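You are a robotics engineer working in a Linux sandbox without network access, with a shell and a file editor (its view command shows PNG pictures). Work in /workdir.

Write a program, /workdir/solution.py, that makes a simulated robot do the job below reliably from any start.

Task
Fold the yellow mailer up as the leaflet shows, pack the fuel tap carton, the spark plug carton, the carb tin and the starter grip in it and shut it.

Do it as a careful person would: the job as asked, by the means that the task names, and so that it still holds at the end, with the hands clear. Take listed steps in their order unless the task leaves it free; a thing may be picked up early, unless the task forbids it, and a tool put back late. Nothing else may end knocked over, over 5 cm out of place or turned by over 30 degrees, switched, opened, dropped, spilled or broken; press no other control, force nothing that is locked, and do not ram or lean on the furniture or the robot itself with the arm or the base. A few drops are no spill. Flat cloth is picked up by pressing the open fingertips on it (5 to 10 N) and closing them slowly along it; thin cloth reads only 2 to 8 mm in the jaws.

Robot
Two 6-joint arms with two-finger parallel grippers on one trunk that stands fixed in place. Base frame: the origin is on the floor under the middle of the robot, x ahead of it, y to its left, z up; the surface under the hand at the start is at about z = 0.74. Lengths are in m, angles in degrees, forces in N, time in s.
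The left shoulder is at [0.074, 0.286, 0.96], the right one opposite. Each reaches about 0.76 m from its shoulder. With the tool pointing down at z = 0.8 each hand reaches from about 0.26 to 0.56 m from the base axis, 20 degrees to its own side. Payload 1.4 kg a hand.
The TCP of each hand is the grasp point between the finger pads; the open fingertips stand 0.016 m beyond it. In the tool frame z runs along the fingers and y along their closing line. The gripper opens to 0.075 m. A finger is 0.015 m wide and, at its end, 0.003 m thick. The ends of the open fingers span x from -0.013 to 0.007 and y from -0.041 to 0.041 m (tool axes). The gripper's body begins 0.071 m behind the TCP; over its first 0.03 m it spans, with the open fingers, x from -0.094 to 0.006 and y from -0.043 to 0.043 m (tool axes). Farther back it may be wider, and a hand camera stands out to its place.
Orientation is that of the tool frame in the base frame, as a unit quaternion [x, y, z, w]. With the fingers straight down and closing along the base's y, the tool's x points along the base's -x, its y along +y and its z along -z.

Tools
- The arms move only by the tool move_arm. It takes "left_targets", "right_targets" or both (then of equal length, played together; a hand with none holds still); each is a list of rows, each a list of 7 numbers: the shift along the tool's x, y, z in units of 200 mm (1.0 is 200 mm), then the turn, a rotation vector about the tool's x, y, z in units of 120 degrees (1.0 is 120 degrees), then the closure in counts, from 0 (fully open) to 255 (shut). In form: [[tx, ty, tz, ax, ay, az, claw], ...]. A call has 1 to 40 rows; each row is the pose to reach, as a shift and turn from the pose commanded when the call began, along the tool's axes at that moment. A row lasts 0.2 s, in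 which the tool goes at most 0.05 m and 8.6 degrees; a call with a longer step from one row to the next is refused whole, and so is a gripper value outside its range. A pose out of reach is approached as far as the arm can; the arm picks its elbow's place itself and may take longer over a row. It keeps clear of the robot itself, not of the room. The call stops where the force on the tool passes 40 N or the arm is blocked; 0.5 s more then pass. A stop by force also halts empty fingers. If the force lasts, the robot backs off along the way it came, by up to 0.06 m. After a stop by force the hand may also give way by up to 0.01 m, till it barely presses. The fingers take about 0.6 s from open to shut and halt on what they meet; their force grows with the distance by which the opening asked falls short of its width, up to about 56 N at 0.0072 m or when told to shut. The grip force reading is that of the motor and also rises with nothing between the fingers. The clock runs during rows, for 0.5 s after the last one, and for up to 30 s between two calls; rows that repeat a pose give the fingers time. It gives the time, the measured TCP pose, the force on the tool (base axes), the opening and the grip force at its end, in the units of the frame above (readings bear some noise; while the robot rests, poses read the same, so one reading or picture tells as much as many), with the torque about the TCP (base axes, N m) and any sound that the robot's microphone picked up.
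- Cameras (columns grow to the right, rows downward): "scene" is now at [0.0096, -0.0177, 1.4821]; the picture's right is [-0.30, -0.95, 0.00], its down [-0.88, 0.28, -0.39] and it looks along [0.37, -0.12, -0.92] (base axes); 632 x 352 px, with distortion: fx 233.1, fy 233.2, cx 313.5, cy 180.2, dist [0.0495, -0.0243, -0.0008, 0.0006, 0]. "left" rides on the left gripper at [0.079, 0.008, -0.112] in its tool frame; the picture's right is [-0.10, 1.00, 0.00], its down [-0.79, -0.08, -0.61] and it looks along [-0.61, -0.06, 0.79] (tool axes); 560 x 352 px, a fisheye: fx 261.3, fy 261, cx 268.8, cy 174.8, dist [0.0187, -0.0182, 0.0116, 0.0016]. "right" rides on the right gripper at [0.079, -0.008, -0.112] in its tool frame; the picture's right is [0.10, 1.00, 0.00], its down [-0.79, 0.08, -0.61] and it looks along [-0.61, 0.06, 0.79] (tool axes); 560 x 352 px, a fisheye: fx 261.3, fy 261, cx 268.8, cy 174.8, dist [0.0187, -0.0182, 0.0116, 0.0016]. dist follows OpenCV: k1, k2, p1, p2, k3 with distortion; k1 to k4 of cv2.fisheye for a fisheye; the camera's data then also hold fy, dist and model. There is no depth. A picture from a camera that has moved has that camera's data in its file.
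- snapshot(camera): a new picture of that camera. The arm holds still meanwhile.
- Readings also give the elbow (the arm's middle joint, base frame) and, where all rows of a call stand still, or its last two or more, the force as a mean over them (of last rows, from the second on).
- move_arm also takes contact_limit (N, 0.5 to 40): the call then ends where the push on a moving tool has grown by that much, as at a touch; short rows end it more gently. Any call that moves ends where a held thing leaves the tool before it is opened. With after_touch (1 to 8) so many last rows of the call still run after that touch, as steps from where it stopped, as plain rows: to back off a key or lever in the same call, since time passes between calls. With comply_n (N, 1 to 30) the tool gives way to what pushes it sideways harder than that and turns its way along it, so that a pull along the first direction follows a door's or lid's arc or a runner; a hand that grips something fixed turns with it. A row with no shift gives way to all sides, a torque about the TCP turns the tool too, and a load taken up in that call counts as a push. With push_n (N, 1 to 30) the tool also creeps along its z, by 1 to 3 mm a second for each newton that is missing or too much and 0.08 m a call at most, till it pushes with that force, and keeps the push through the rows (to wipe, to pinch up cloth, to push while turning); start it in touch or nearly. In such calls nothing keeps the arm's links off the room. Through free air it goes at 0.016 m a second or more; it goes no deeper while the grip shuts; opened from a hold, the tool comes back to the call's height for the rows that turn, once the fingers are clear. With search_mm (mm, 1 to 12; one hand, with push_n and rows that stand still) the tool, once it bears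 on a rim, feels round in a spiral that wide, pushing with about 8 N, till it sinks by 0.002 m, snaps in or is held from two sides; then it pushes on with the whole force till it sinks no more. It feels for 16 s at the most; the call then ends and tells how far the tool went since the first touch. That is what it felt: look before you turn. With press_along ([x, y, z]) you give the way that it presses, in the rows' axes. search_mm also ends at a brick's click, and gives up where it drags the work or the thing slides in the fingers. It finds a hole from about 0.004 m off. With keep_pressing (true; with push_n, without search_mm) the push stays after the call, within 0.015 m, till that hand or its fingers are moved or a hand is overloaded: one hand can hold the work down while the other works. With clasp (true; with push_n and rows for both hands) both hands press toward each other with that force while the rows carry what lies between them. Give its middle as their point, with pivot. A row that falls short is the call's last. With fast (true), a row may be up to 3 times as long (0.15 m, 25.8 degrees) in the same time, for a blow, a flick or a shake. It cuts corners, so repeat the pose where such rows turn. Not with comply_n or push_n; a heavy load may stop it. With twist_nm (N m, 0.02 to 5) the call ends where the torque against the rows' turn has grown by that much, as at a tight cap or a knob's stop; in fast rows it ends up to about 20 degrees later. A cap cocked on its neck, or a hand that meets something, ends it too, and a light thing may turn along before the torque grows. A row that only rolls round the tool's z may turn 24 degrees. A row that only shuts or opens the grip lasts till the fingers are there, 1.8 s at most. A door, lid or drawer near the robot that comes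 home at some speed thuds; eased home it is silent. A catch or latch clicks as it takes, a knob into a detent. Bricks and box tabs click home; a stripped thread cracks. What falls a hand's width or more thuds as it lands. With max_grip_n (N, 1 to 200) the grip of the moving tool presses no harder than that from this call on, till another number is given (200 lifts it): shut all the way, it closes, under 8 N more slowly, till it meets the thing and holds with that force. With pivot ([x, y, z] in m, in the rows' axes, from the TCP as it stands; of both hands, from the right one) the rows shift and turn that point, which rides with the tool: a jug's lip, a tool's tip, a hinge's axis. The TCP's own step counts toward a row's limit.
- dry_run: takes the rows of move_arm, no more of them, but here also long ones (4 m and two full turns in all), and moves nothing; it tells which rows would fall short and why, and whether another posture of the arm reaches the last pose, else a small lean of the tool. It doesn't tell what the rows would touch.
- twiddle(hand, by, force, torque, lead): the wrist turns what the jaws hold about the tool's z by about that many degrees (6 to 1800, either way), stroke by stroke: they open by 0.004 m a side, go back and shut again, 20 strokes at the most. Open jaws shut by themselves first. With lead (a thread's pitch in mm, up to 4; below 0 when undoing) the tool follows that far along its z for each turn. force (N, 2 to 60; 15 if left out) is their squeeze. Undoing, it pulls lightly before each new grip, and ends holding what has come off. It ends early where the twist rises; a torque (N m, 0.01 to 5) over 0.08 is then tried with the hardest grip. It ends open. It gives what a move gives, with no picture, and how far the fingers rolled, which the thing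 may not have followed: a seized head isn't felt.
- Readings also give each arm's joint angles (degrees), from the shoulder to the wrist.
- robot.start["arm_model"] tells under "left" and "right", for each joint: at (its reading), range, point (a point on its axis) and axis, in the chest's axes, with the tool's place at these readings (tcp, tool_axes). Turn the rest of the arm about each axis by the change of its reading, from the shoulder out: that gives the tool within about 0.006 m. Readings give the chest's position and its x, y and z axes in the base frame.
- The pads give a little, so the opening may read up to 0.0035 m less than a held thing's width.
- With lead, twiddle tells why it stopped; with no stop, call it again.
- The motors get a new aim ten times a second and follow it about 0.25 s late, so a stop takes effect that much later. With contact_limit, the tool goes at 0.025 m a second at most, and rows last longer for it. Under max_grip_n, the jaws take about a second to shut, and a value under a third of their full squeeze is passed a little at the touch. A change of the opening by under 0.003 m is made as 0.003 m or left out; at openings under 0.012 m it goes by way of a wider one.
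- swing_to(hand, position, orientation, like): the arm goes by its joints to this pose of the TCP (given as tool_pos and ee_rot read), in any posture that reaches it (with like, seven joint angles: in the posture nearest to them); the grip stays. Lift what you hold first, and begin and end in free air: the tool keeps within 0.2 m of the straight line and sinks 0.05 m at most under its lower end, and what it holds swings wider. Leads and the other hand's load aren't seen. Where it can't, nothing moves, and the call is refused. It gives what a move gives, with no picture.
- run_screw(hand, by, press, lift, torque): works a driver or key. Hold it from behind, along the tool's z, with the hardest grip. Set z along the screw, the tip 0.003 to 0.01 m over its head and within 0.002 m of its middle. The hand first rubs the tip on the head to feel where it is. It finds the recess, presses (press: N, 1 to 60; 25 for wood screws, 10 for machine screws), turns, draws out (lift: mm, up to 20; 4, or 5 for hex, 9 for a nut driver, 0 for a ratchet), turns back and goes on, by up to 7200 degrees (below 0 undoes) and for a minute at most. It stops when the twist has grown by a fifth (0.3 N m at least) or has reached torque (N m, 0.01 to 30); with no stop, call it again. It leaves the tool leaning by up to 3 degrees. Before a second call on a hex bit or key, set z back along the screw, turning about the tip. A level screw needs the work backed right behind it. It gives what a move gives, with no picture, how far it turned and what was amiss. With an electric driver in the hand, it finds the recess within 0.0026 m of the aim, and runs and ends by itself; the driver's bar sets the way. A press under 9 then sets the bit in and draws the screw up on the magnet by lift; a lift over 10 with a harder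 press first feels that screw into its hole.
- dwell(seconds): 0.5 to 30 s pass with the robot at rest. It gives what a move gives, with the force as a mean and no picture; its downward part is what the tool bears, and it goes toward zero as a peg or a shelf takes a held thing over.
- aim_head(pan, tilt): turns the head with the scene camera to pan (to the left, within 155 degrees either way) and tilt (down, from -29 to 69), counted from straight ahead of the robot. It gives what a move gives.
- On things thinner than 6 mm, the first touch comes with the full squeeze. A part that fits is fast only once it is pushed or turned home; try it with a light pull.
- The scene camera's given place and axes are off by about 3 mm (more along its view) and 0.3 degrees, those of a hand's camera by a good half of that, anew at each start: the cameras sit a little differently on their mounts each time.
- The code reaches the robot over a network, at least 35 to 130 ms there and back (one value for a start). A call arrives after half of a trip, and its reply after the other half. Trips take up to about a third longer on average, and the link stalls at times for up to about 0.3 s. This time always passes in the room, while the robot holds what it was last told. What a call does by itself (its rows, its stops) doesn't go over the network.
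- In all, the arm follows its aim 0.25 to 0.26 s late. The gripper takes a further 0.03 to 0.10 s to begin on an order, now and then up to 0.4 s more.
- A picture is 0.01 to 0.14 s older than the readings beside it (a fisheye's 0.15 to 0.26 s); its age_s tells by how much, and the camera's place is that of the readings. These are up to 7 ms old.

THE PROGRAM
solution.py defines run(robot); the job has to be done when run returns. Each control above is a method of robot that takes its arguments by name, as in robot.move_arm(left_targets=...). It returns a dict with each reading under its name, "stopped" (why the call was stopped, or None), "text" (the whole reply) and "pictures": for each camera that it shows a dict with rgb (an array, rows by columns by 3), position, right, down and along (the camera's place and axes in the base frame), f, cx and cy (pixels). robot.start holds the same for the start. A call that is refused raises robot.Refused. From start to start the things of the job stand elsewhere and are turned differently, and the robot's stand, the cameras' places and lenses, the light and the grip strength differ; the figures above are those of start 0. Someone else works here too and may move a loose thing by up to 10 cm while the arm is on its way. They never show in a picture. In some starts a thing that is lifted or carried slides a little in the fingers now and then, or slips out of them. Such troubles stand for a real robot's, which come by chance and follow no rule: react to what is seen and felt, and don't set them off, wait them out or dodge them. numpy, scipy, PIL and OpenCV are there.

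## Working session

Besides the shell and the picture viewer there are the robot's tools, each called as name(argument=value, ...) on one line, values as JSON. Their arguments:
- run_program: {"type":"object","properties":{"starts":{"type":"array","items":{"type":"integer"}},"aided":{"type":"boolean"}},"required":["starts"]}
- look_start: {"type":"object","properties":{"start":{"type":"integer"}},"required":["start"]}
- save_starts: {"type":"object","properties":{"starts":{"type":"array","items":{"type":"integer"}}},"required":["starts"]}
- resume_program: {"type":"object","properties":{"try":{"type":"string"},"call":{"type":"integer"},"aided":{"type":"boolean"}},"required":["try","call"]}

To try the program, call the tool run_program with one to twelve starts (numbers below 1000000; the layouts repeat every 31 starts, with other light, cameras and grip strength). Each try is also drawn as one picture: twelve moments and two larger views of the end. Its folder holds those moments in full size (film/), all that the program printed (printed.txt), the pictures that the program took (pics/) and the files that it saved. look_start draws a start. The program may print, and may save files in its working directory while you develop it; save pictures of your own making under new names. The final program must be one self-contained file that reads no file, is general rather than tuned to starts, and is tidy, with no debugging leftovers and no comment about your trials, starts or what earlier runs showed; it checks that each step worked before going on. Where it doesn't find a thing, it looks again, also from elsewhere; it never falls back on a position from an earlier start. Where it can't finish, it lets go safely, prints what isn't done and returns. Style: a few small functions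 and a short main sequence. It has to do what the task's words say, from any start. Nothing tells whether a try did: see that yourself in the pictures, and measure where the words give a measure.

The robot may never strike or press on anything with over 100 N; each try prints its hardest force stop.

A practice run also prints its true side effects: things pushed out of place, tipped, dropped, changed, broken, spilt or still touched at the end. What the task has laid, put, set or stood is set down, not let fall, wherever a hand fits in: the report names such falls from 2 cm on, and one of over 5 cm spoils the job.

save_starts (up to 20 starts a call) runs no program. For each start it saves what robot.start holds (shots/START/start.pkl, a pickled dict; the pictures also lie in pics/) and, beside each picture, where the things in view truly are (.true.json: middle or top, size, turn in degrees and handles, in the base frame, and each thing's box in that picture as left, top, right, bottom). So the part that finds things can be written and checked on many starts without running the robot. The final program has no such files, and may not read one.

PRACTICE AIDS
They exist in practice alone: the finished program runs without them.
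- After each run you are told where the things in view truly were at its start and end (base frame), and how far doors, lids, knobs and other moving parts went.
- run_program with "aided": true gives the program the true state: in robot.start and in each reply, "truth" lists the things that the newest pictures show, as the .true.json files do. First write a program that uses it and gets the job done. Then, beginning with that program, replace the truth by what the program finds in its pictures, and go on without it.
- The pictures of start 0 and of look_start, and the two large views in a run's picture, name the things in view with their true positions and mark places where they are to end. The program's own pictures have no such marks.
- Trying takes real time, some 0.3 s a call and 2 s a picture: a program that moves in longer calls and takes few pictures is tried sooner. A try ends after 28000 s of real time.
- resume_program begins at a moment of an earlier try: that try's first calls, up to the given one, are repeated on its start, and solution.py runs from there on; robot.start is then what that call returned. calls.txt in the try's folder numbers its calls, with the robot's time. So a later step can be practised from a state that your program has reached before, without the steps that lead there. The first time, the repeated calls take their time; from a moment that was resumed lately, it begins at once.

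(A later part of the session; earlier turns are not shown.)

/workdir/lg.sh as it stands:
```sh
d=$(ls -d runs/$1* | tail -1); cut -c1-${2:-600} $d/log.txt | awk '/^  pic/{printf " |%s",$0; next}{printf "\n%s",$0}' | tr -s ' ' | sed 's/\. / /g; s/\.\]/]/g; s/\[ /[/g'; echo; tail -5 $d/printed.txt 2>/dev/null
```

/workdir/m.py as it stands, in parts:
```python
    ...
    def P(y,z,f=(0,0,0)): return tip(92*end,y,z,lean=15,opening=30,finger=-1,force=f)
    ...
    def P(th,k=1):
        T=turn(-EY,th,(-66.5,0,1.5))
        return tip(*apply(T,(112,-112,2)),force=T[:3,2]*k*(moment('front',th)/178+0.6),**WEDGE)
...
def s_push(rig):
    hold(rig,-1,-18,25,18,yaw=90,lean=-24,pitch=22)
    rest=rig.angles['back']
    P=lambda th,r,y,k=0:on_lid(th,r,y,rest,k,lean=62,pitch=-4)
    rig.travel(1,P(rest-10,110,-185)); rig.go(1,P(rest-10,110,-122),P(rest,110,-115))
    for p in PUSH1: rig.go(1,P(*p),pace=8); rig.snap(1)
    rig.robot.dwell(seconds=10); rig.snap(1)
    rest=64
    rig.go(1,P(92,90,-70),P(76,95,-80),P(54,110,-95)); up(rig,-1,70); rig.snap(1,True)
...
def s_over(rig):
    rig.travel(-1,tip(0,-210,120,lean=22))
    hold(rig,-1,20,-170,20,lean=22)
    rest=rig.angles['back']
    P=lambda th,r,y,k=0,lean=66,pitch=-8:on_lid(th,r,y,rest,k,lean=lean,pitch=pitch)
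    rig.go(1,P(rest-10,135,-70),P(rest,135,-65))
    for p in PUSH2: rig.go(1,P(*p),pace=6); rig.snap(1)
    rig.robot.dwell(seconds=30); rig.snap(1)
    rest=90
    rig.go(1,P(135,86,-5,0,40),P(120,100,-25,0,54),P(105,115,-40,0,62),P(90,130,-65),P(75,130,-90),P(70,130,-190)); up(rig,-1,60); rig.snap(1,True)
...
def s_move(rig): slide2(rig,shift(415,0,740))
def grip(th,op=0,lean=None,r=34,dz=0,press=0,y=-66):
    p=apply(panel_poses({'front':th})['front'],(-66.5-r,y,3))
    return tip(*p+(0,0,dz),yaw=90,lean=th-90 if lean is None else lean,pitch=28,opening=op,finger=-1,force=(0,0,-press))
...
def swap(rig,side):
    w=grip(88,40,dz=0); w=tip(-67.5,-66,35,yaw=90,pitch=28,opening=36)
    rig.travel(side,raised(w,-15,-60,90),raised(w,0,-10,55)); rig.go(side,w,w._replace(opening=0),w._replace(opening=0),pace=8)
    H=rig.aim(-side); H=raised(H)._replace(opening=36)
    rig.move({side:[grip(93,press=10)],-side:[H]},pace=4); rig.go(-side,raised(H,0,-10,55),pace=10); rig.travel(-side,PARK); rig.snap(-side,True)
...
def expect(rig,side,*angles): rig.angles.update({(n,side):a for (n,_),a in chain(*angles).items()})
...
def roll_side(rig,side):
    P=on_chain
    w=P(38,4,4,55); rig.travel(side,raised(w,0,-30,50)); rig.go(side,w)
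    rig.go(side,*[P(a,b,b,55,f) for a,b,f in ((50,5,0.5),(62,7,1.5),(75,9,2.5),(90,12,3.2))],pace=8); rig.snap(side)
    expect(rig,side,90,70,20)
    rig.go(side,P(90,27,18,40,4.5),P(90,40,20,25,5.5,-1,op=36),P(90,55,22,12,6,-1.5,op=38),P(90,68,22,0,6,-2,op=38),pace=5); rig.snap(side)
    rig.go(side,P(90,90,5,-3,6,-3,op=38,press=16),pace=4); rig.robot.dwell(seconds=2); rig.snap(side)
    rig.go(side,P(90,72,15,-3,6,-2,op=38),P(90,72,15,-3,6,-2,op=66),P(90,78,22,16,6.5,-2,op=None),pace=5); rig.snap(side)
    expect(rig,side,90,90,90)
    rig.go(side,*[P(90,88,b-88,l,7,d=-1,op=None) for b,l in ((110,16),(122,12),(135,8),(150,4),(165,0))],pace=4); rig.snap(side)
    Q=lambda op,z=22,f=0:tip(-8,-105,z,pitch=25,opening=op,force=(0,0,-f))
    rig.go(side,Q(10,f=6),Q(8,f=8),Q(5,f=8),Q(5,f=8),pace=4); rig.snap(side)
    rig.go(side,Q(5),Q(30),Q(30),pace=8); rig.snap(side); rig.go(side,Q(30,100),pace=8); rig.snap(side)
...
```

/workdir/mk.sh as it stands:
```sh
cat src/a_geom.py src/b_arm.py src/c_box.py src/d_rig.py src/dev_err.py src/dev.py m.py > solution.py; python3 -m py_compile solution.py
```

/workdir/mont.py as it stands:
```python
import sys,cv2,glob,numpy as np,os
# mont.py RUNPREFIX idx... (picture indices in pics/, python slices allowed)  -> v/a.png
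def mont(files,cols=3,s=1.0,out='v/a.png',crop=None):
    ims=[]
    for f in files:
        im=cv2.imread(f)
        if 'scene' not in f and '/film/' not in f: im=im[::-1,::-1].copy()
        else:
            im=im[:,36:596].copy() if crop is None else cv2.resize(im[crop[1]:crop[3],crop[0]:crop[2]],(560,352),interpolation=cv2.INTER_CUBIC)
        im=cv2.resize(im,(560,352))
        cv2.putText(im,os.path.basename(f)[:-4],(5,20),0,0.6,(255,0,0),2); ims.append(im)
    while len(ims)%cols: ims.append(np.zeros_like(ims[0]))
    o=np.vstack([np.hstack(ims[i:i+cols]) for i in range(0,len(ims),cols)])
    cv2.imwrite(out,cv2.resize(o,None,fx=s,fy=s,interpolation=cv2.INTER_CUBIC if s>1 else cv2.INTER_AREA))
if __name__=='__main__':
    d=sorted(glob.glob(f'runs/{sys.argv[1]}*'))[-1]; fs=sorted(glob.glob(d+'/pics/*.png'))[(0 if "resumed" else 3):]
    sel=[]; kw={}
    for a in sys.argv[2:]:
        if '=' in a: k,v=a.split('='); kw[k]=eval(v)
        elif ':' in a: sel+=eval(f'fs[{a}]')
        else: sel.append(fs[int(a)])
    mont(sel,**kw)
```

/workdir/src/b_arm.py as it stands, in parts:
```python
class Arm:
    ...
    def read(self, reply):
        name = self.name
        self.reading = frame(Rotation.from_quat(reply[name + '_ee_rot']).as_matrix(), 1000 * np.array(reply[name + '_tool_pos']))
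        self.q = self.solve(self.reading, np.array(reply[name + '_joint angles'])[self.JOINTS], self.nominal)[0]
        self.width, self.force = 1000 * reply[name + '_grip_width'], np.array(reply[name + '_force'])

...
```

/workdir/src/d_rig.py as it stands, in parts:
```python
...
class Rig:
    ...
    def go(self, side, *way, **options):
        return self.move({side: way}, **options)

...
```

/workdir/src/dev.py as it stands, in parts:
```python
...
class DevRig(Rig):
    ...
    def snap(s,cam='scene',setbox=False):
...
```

```bash
cd /workdir; sed -i 's/on_lid(th,r,y,rest,k,lean=62,pitch=-4)/on_lid(th,r,y,rest,k,lean=62,pitch=-9)/; s/hold(rig,-1,20,-170,20,lean=22)/hold(rig,-1,20,-183,20,lean=22)/; s/press=0,y=-66)/press=0,y=-70)/; s/tip(-67.5,-66,35/tip(-67.5,-70,35/' m.py; python3 dry.py 033 4 | head -24; sh mk.sh
```

```text
== s_push
R[-18.  25.  70.] 20  
R[-18.  25.   2.] 29   R:base=0f@14
L[ 175. -185.   20.] 15  lim6
L[ 170. -115.   38.] 11   L:Lw=-1f@10
L[ 156. -104.   66.] 5   L:Lw=-1f@0
L[133. -95.  87.] 4  
L[107. -85.  93.] 4  
L[ 83. -75.  96.] 4  
L[ 60. -70.  92.] 3  
L[ 41. -70.  86.] 3  
L[136. -95.  87.] 14  
R[-18.  25.  72.] 10   R:base=0f@0
== s_over
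R[   0. -210.  120.] 17  
R[  20. -183.   70.] 3  
R[  20. -183.    2.] 30   R:Ri=3f@14
L[193. -65.  48.] 16   L:lid=-1f@14 L:Lw=-1f@15 L:tuck=1f@14
L[ 75. -60. 136.] 25   L:Lw=-1f@0 L:lid=-1f@0
L[ 51. -50. 125.] 5  
L[ 33. -40. 109.] 5  
L[ 21. -30.  91.] 5  
L[ 12. -15.  73.] 5  
L[ 7. -5. 59.] 4  
```

resume_program(try="runs/033_start20", call=41, aided=true)

```text
start 20: the program ran to its end; ended at 496 s after 143 calls; force stops 0; side effects: kit mailer front is still touched; picture: runs/042_start20/film.png
truly, at the start (base frame, m): yellow mailer middle [0.411, -0.061, 0.741], turned -89.0 degrees; fuel tap carton middle [0.423, -0.414, 0.751], turned -45.0 degrees; yellow mailer inside top [0.415, -0.061, 0.743], turned -89.0 degrees; spark plug carton middle [0.306, 0.289, 0.751], turned 96.0 degrees; carb tin middle [0.548, -0.286, 0.749], turned -132.0 degrees; starter grip middle [0.581, 0.199, 0.749], turned 118.0 degrees; yellow mailer left front ear middle [0.312, 0.072, 0.741], turned to -0.0 degrees (shut 90.0, open 0.0); yellow mailer front wall middle [0.313, -0.063, 0.741], turned to 0.0 degrees (shut 90.0, open 0.0); yellow mailer left outer wall middle [0.409, 0.079, 0.741], turned to 0.0 degrees (shut 90.0, open 0.0); yellow mailer left wall top middle [0.408, 0.114, 0.741], turned to 0.0 degrees (shut 90.0, open 0.0); yellow mailer left inner wall middle [0.408, 0.148, 0.741], turned to 0.0 degrees (shut 90.0, open 0.0); yellow mailer right front ear middle [0.316, -0.198, 0.741], turned to -0.0 degrees (shut 90.0, open 0.0); yellow mailer right outer wall middle [0.413, -0.201, 0.741], turned to 0.0 degrees (shut 90.0, open 0.0); yellow mailer right wall top middle [0.414, -0.236, 0.741], turned to 0.0 degrees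 (shut 90.0, open 0.0); yellow mailer left back ear middle [0.506, 0.075, 0.741], turned to 0.0 degrees (shut 90.0, open 0.0); yellow mailer right inner wall middle [0.414, -0.27, 0.741], turned to 0.0 degrees (shut 90.0, open 0.0)
truly, at the end (base frame, m): yellow mailer middle [0.434, -0.007, 0.741], turned -91.0 degrees; fuel tap carton middle [0.423, -0.414, 0.751], turned -45.0 degrees; yellow mailer inside top [0.438, -0.007, 0.743], turned -91.0 degrees; spark plug carton middle [0.306, 0.289, 0.751], turned 96.0 degrees; carb tin middle [0.548, -0.286, 0.749], turned -132.0 degrees; starter grip middle [0.583, 0.172, 0.749], turned 119.0 degrees; yellow mailer left front ear middle [0.398, 0.093, 0.772], turned to 101.2 degrees (shut 90.0, open 0.0); yellow mailer right inner wall middle [0.432, -0.124, 0.811], turned to 45.7 degrees (shut 90.0, open 0.0); yellow mailer right wall top middle [0.432, -0.153, 0.794], turned to 57.1 degrees (shut 90.0, open 0.0); yellow mailer front wall middle [0.368, -0.006, 0.773], turned to 90.0 degrees (shut 90.0, open 0.0); yellow mailer right front ear middle [0.396, -0.111, 0.772], turned to 89.4 degrees (shut 90.0, open 0.0); yellow mailer right outer wall middle [0.432, -0.135, 0.766], turned to 51.7 degrees (shut 90.0, open 0.0); yellow mailer right back ear middle [0.472, -0.114, 0.774], turned to 87.3 degrees (shut 90.0, open 0.0); yellow mailer right lid wing middle [0.508, -0.128, 0.871], turned to 1.4 degrees (shut 90.0, open 0.0); yellow mailer left outer wall middle [0.436, 0.133, 0.742], turned to 0.1 degrees (shut 90.0, open 0.0); yellow mailer left back ear middle [0.475, 0.097, 0.774], turned to 91.3 degrees (shut 90.0, open 0.0)
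truly, parts that move: yellow mailer left front ear turns from 90 (shut) to 0 (open) degrees: -0 at the start, -0 to 169.5 on the way, 101.2 at the end; yellow mailer front wall turns from 90 (shut) to 0 (open) degrees: 0 at the start, 0 to 92.1 on the way, 90 at the end; yellow mailer left outer wall turns from 90 (shut) to 0 (open) degrees: 0 at the start, -2.9 to 0.2 on the way, 0.1 at the end; yellow mailer left wall top turns from 90 (shut) to 0 (open) degrees: 0 at the start, -0.2 to 2.4 on the way, -0.1 at the end; yellow mailer left inner wall turns from 90 (shut) to 0 (open) degrees: 0 at the start, 0 to 1.2 on the way, 0.1 at the end; yellow mailer right front ear turns from 90 (shut) to 0 (open) degrees: -0 at the start, -0 to 171.5 on the way, 89.4 at the end; yellow mailer right outer wall turns from 90 (shut) to 0 (open) degrees: 0 at the start, 0 to 90.8 on the way, 51.7 at the end; yellow mailer right wall top turns from 90 (shut) to 0 (open) degrees: 0 at the start, -0.8 to 98.9 on the way, 57.1 at the end
```

```bash
cd /workdir; sh lg.sh 042
```

```text
43 R [-18 25 2] e [-3.9 -1.2 -0.4] F [-1 -0.4 18.2] w 0.0
45 L [170 -115 38] e [0 -7.4 -7.3] F [2.9 -2.3 -1.3] w 0.0
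46 L [156 -104 66] e [-4.5 -9.9 -4.4] F [-3.1 -3 -2.3] w 0.0 | pic0 box[1 -3 0 -2 0] Lw=12 back=40 lid=1
48 L [133 -95 87] e [-5.7 -5.3 -4.3] F [4.8 -2.4 -3 ] w 0.0 | pic1 box[1 -3 0 -2 0] Lw=17 back=56 lid=4
50 L [107 -85 93] e [-8.8 -3.2 -7.1] F [5.8 -2.6 -1.3] w 0.0 | pic2 box[1 -3 0 -2 0] Lw=8 back=75
52 L [83 -75 96] e [-11.4 -1.7 -13.6] F [2.9 -0 -1.1] w 0.0 | pic3 box[1 -3 0 -2 0] back=94
54 L [60 -70 92] e [9.2 -4.8 -9.9] F [8.1 -0.2 0.5] w 0.0 | pic4 box[1 -3 0 -2 0] lid=6
56 L [41 -70 86] e [20.3 -4 -3.7] F [8 -1.6 5.2] w 0.0 | pic5 box[1 -3 2 -2 1] back=100 lid=8 Lo=-3 Lt=2 | pic6 box[1 -3 2 -2 1] LBe=22 back=101
60 L [136 -95 87] e [-0.8 1.2 0.9] F [-4.1 0.9 0 ] w 0.0 | pic7 box[1 -3 0 -2 0] lid=2 back=61 Lt=1 Lo=0
== stage 4 s_push done at call 63
66 R [20 -183 2] e [0.4 -1.7 -1.7] F [-0.1 0.4 18.8] w 0.0
67 L [137 -65 117] e [0.5 -1.6 -4.3] F [2.1 -0 -1.2] w 0.0
68 L [86 -60 135] e [-2.2 -0.5 -4.8] F [2.1 -1 -0.8] w 0.0 | pic8 box[-2 -2 1 0 0] back=84
70 L [55 -50 126] e [-5.3 -0.9 -7.6] F [-0.6 0.4 0.2] w 0.0 | pic9 box[-2 -2 1 0 0] lid=4 back=99
72 L [33 -40 109] e [-5.6 -2.9 -10.1] F [2.4 -0.5 2 ] w 0.0 | pic10 box[-2 -2 5 0 2] Ro=1 lid=5 back=114
74 L [21 -30 91] e [-9.4 -7.3 -17.3] F [0.3 -1.4 0.7] w 0.0 | pic11 box[-2 -2 2 0 1] RBe=-1 back=130 LBe=5 Lo=-3
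76 L [12 -15 73] e [-2.4 -9.4 -15.2] F [1.2 -1 2 ] w 0.0 | pic12 box[-2 -2 1 0 0] RBe=-2 back=136 LBe=-2 Lo=0
78 L [7 -5 59] e [4 -9.2 -6.9] F [1.9 -1.7 4.2] w 0.0 | pic13 box[-2 -2 0 0 0] RBe=-5 back=139 LBe=-5
80 L [4 0 49] e [4.1 -13.1 -0.5] F [2 -5.9 7.8] w 0.0 | pic14 box[-2 -2 0 0 0] back=142 RBe=-11 lid=7 LBe=-11 | pic15 box[-3 -2 0 1 0] back=146 RBe=-22 LBe=-24
84 L [116 -190 122] e [-0.3 1.2 1 ] F [-1.5 0.3 0.5] w 0.0 | pic16 box[-4 -2 0 1 0] Rt=-1 RBe=-10 LBe=-3 Li=1 back=86 lid=2
== stage 5 s_over done at call 87
89 L [0 -190 3] e [0.4 -1.8 -1.6] F [-1.1 -0.6 6 ] w 0.0
89 R [0 -190 3] e [0.5 -1 -0.6] F [0.1 -0.6 5.9] w 0.0
91 L [-30 -220 130] e [-0.9 -0.1 -3 ] F [-0.8 -0.3 -0.5] w 0.0
91 R [-30 -220 130] e [-0.8 -0.3 -1.6] F [1.9 0 -0.1] w 0.0 | pic17 box[0 -5 0 0 0] | pic18 
== stage 6 s_move done at call 94
97 R [-110 -70 17] e [-1.4 -0.3 0.2] F [0.1 -0.6 1.8] w 30.4 | pic19 back=82
99 R [-80 -70 33] e [1.5 6.1 4 ] F [-1.9 0.8 5.3] w 2.7 | pic20 box[9 6 0 0 0] front=62 back=80
101 R [-63 -70 35] e [4.1 5.7 4.8] F [-2.5 -2.1 12.9] w 2.7 | pic21 box[10 7 0 0 0] front=90
== stage 7 s_front done at call 103
105 L [99 -142 33] e [1.6 -0.1 3.5] F [-1.6 0.2 1 ] w 0.0 | pic22 
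107 L [49 -65 41] e [6.8 5.5 7.5] F [-1 -1.7 0.7] w 0.0 | pic23 LBe=153 back=67
110 L [49 -135 49] e [-0.7 0.8 1 ] F [0.4 0.6 -0.1] w 0.0
111 L [9 -185 109] e [1.3 -0.2 -0.5] F [0.3 1.5 -0.7] w 0.0 | pic24 LBe=92
114 L [-126 -145 32] e [0.9 0.7 1.6] F [0 -0.1 -0.2] w 71.8
115 L [-59 -63 32] e [-10.4 0.1 -0.8] F [-0.4 -0.2 0.3] w 24.1 | pic25 LFe=170
118 L [-67 -135 32] e [-0.3 -0.8 -1.8] F [0.5 -0.7 -0.9] w 72.0
119 L [-67 -175 102] e [-0 -0.8 -1.7] F [0.6 0.2 -0.4] w 72.0 | pic26 LFe=102
== stage 8 s_ears done at call 121
123 L [-68 -70 35] e [1.6 0.5 1.8] F [0.5 0.3 0.3] w 2.5
124 L [-63 -70 35] e [-3.1 -0.2 -0.6] F [-2.3 -1.6 9.4] w 2.5
124 R [-72 -77 35] e [-1.1 -1.4 -2.2] F [0.9 -0.3 -0.8] w 35.7
125 R [-72 -87 90] e [-0.8 -0.7 -2.1] F [-0.3 -0.3 -0.3] w 35.7 | pic27 box[-2 -3 0 -1 0] front=92 back=68
== stage 9 s_swap done at call 128
130 R [105 -142 25] e [1.5 -0.9 3.7] F [-1.1 0.6 -0.1] w 0.0 | pic28 
132 R [59 -65 44] e [2.8 3.8 5.6] F [-1.8 -2.1 1 ] w 0.0 | pic29 RBe=156 back=65
135 R [50 -135 49] e [1.3 -0.2 1 ] F [0.4 1.2 1.3] w 0.0
136 R [10 -185 109] e [0.7 0.6 -1.1] F [0.9 -0.1 -0.9] w 0.0 | pic30 RBe=93
139 R [-126 -145 32] e [0.4 0.3 1.5] F [0 -0.2 0.5] w 71.8
140 R [-59 -63 32] e [-9.7 0.1 -0.7] F [-0.1 -1 0.4] w 23.6 | pic31 box[2 1 0 1 0] RFe=172
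143 R [-67 -135 32] e [0.1 0.8 -2.2] F [0.7 1.2 -1.4] w 71.4
144 R [-67 -175 102] e [-1.7 -1.2 -3.5] F [-0.6 1.1 -1.2] w 71.4 | pic32 box[2 1 0 1 0] RFe=105
== stage 10 s_ears2 done at call 146
148 L [-63 -72 63] e [1.5 0.7 -1.6] F [-0.8 0.2 0.7] w 2.5
149 R [-35 -228 3] e [0.6 -2.2 -0.1] F [-0.2 -1.9 1.5] w 0.0
150 R [-8 -214 45] e [-1.6 1.1 0.7] F [-0.1 -2 -1.4] w 0.0
150 L [-63 -72 35] e [5.6 -1 -0.7] F [0.8 -1.8 12 ] w 2.5 | pic33 box[12 5 0 2 0] Ri=8 Rt=9 front=91 Ro=17 RFe=103 back=66
152 R [-8 -95 114] e [-3.2 2.9 -0.1] F [0 -2.1 -1.3] w 0.0 | pic34 Ri=10 Rt=12 Ro=91
154 R [-8 -199 70] e [-0.1 1.1 1.4] F [-0.9 0.2 1.3] w 0.0
155 R [-8 -229 130] e [-1.5 0.2 -4.1] F [-0.9 0.2 -0.6] w 0.0 | pic35 Ri=1 Rt=1 Ro=44
== stage 11 s_raise done at call 157
159 R [74 -135 122] e [1.6 -2.3 -1.4] F [1.8 -1 0.2] w 0.0 | pic36 Rw=2 back=89
162 R [100 -190 122] e [-0.6 0.3 1.6] F [-1.4 1 -0.3] w 0.0 | pic37 back=86
== stage 12 s_nudge done at call 164
166 R [-8 -197 73] e [0.6 -0.8 2.6] F [-0.3 -0.4 0.5] w 0.0
167 R [-8 -93 113] e [-3.2 1.7 0 ] F [0.2 -2.1 0.1] w 0.0 | pic38 Ri=10 Rt=12 Ro=90
169 R [-8 -77 72] e [-3.8 9 -1.4] F [0.5 0.3 5.1] w 36.3 | pic39 Rt=79 RBe=97
171 R [-8 -76 66] e [-7.5 7.6 -9.6] F [-0.6 0.5 18.8] w 36.5 | pic40 box[-2 -1 0 -1 0] RFe=92 Ri=63 Ro=89 Rt=98 RBe=90
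174 R [-8 -84 55] e [-11.4 11.2 16.9] F [-5.2 1.1 16.3] w 53.4 | pic41 box[-2 -2 0 -1 0] Ri=48 Rt=68 RFe=89 Ro=77 RBe=88
176 R [-8 -99 23] e [4.8 30 30.5] F [-3.7 1.6 13.5] w 22.2 | pic42 box[-1 -2 0 -1 0] Ri=90 Rt=36 Ro=82 RFe=91 RBe=90
178 R [-8 -105 22] e [-3.4 21.3 -0.8] F [0.7 5.1 5 ] w 3.6 | pic43 box[-2 -4 0 -1 0] Ri=73 Ro=89 RFe=90 Rt=86 RBe=89
180 R [-8 -105 22] e [-1 27.5 3.4] F [-0.5 4.5 -0.6] w 29.3 | pic44 box[-0 -10 0 -2 0] Rt=84 front=90
182 R [-8 -105 100] e [-2.6 0.1 -2.9] F [0.4 -0 0.2] w 29.6 | pic45 box[-2 -12 0 -3 0] Ri=46 Rt=57 Ro=52 RBe=87 back=85
== stage 13 s_side done at call 184
```

```bash
cd /workdir; python3 mont.py 042 39 40 41 42 43 44 cols=3
```

```text
(no output)
```

View /workdir/v/a.png

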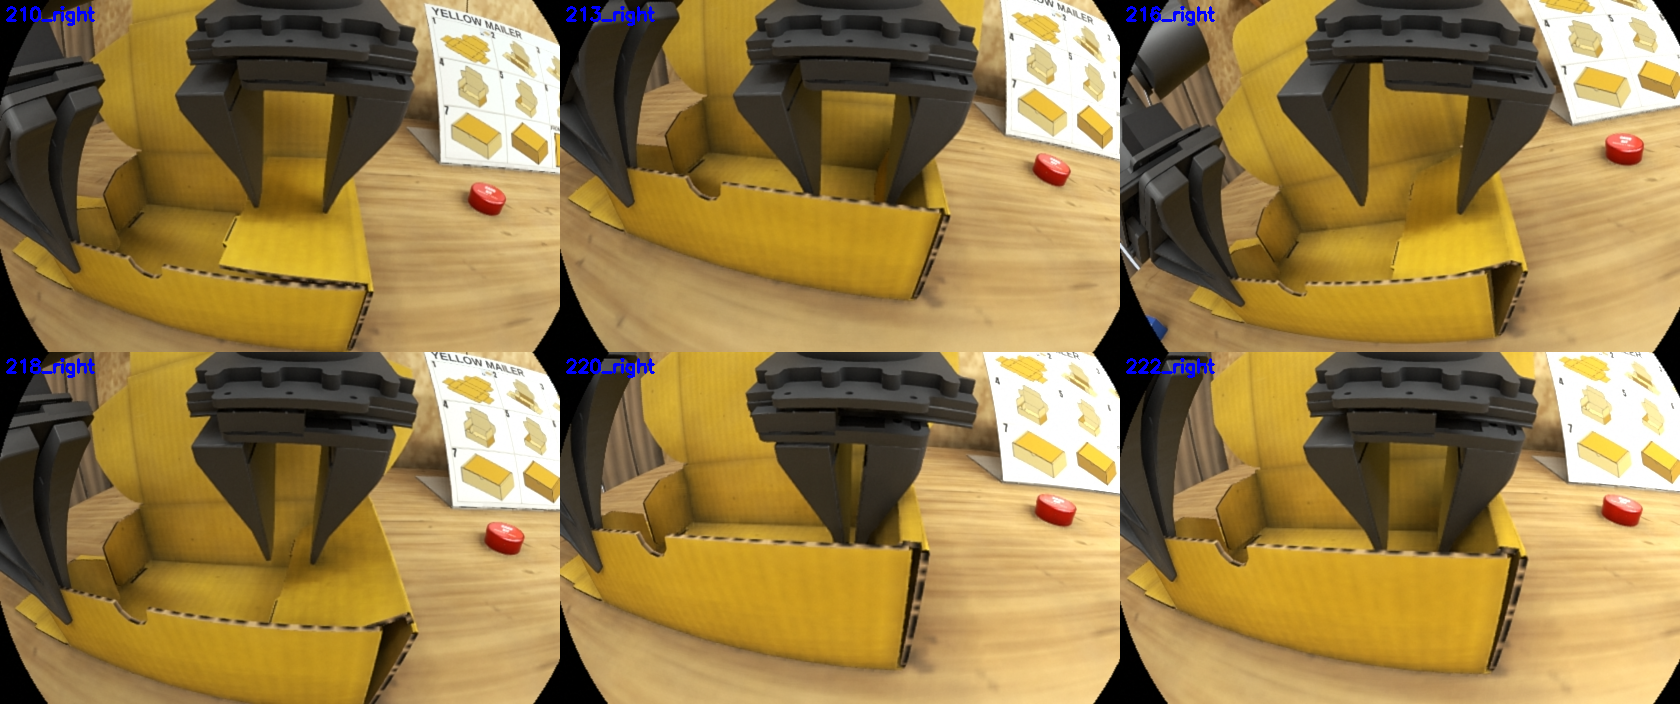

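```bash
cd /workdir; python3 - <<'E'
s=open('m.py').read()
a=s.index("    rig.go(side,P(90,27,18,40,4.5)"); b=s.index("    expect(rig,side,90,90,90)")
s=s[:a]+'''    rig.go(side,P(90,30,15,40,4.3),P(90,45,15,25,5,-.5,op=70),P(90,60,15,20,5.5,-1,op=70),P(90,75,15,18,6,-1,op=None),pace=5); rig.snap(side)
'''+s[b:]
open('m.py','w').write(s)
E
sh mk.sh
```

```text
(no output)
```

resume_program(try="runs/042_start20", call=164, aided=true)

```text
start 20: the program ran to its end; ended at 478 s after 10 calls; force stops 0; side effects: kit mailer front is still touched; kit mailer right side is still touched; kit mailer right inner is still touched; picture: runs/043_start20/film.png
truly, at the start (base frame, m): yellow mailer middle [0.411, -0.061, 0.741], turned -89.0 degrees; fuel tap carton middle [0.423, -0.414, 0.751], turned -45.0 degrees; yellow mailer inside top [0.415, -0.061, 0.743], turned -89.0 degrees; spark plug carton middle [0.306, 0.289, 0.751], turned 96.0 degrees; carb tin middle [0.548, -0.286, 0.749], turned -132.0 degrees; starter grip middle [0.581, 0.199, 0.749], turned 118.0 degrees; yellow mailer left front ear middle [0.312, 0.072, 0.741], turned to -0.0 degrees (shut 90.0, open 0.0); yellow mailer front wall middle [0.313, -0.063, 0.741], turned to 0.0 degrees (shut 90.0, open 0.0); yellow mailer left outer wall middle [0.409, 0.079, 0.741], turned to 0.0 degrees (shut 90.0, open 0.0); yellow mailer left wall top middle [0.408, 0.114, 0.741], turned to 0.0 degrees (shut 90.0, open 0.0); yellow mailer left inner wall middle [0.408, 0.148, 0.741], turned to 0.0 degrees (shut 90.0, open 0.0); yellow mailer right front ear middle [0.316, -0.198, 0.741], turned to -0.0 degrees (shut 90.0, open 0.0); yellow mailer right outer wall middle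 [0.413, -0.201, 0.741], turned to 0.0 degrees (shut 90.0, open 0.0); yellow mailer right wall top middle [0.414, -0.236, 0.741], turned to 0.0 degrees (shut 90.0, open 0.0); yellow mailer left back ear middle [0.506, 0.075, 0.741], turned to 0.0 degrees (shut 90.0, open 0.0); yellow mailer right inner wall middle [0.414, -0.27, 0.741], turned to 0.0 degrees (shut 90.0, open 0.0)
truly, at the end (base frame, m): yellow mailer middle [0.437, 0.005, 0.742], turned -88.0 degrees; fuel tap carton middle [0.423, -0.414, 0.751], turned -45.0 degrees; yellow mailer inside top [0.441, 0.005, 0.743], turned -88.0 degrees; spark plug carton middle [0.306, 0.289, 0.751], turned 96.0 degrees; carb tin middle [0.548, -0.286, 0.749], turned -132.0 degrees; starter grip middle [0.583, 0.172, 0.749], turned 119.0 degrees; yellow mailer right front ear middle [0.404, -0.101, 0.772], turned to 89.6 degrees (shut 90.0, open 0.0); yellow mailer right inner wall middle [0.44, -0.096, 0.776], turned to 108.1 degrees (shut 90.0, open 0.0); yellow mailer right outer wall middle [0.44, -0.103, 0.774], turned to 89.8 degrees (shut 90.0, open 0.0); yellow mailer right wall top middle [0.44, -0.1, 0.806], turned to 69.6 degrees (shut 90.0, open 0.0); yellow mailer left front ear middle [0.398, 0.103, 0.772], turned to 101.3 degrees (shut 90.0, open 0.0); yellow mailer right back ear middle [0.478, -0.099, 0.774], turned to 89.6 degrees (shut 90.0, open 0.0); yellow mailer front wall middle [0.371, 0.003, 0.773], turned to 90.7 degrees (shut 90.0, open 0.0); yellow mailer left outer wall middle [0.433, 0.145, 0.742], turned to 0.2 degrees (shut 90.0, open 0.0); yellow mailer left back ear middle [0.473, 0.11, 0.774], turned to 91.3 degrees (shut 90.0, open 0.0); yellow mailer left wall top middle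 [0.432, 0.18, 0.742], turned to -0.1 degrees (shut 90.0, open 0.0)
truly, parts that move: yellow mailer left front ear turns from 90 (shut) to 0 (open) degrees: -0 at the start, -0 to 169.5 on the way, 101.3 at the end; yellow mailer front wall turns from 90 (shut) to 0 (open) degrees: 0 at the start, 0 to 92.1 on the way, 90.7 at the end; yellow mailer left outer wall turns from 90 (shut) to 0 (open) degrees: 0 at the start, -2.9 to 0.2 on the way, 0.2 at the end; yellow mailer left wall top turns from 90 (shut) to 0 (open) degrees: 0 at the start, -0.2 to 2.4 on the way, -0.1 at the end; yellow mailer left inner wall turns from 90 (shut) to 0 (open) degrees: 0 at the start, 0 to 1.2 on the way, 0.1 at the end; yellow mailer right front ear turns from 90 (shut) to 0 (open) degrees: -0 at the start, -0 to 171.5 on the way, 89.6 at the end; yellow mailer right outer wall turns from 90 (shut) to 0 (open) degrees: 0 at the start, 0 to 90.8 on the way, 89.8 at the end; yellow mailer right wall top turns from 90 (shut) to 0 (open) degrees: 0 at the start, -0.8 to 91.5 on the way, 69.6 at the end
```

```bash
cd /workdir; sh lg.sh 043
```

```text
166 R [-8 -197 73] e [0.1 -0.7 2.4] F [0.1 0.2 0.9] w 0.0
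167 R [-8 -93 113] e [-3.8 1.7 -0.1] F [-0.7 -2.5 -0.1] w 0.0 | pic0 Ri=10 Rt=12 Ro=90
169 R [-8 -84 62] e [-9.5 -5.3 -9.4] F [-1.5 -0.4 2.6] w 55.1 | pic1 Rt=92 Ri=13 Ro=85 RBe=95
171 R [-8 -99 23] e [-8.5 -0.3 0.7] F [-1.4 0.7 2.1] w 22.2 | pic2 RFe=90 Ri=84 Ro=89 Rt=80 RBe=90
STOP stopped in row 6 (right hand): the held thing left the tool; the commanded pose is now the measured one (array([-15 , -105.6, 24.6]), array([0.1, 0.4, 0.6]), 8.9, array([31.9, 32.3, 111.4, 12.7, 101.9, 28.3])) | pic3 Ri=108 Ro=90 Rt=70
TROUBLE stopped
```

```bash
cd /workdir && ls && wc -l src/*.py m.py && cat mk.sh lg.sh
```

```text
__pycache__
cal.pkl
cal1.py
cal2.py
cal3.py
cal4.py
cam.py
chk.py
crop.py
dry.py
fitarm.py
guard.py
guard2.py
guardD.pkl
kin.py
lg.sh
lib0.py
log.txt
m.py
m_walls.py
mk.sh
mont.py
opt.py
pics
runs
shots
solution.py
src
start0
t.py
t1.py
top.py
up.py
v
   56 src/a_geom.py
  130 src/b_arm.py
   41 src/c_box.py
   97 src/d_rig.py
   85 src/dev.py
    1 src/dev_err.py
  170 m.py
  580 total
cat src/a_geom.py src/b_arm.py src/c_box.py src/d_rig.py src/dev_err.py src/dev.py m.py > solution.py; python3 -m py_compile solution.py
d=$(ls -d runs/$1* | tail -1); cut -c1-${2:-600} $d/log.txt | awk '/^  pic/{printf " |%s",$0; next}{printf "\n%s",$0}' | tr -s ' ' | sed 's/\. / /g; s/\.\]/]/g; s/\[ /[/g'; echo; tail -5 $d/printed.txt 2>/dev/null
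```

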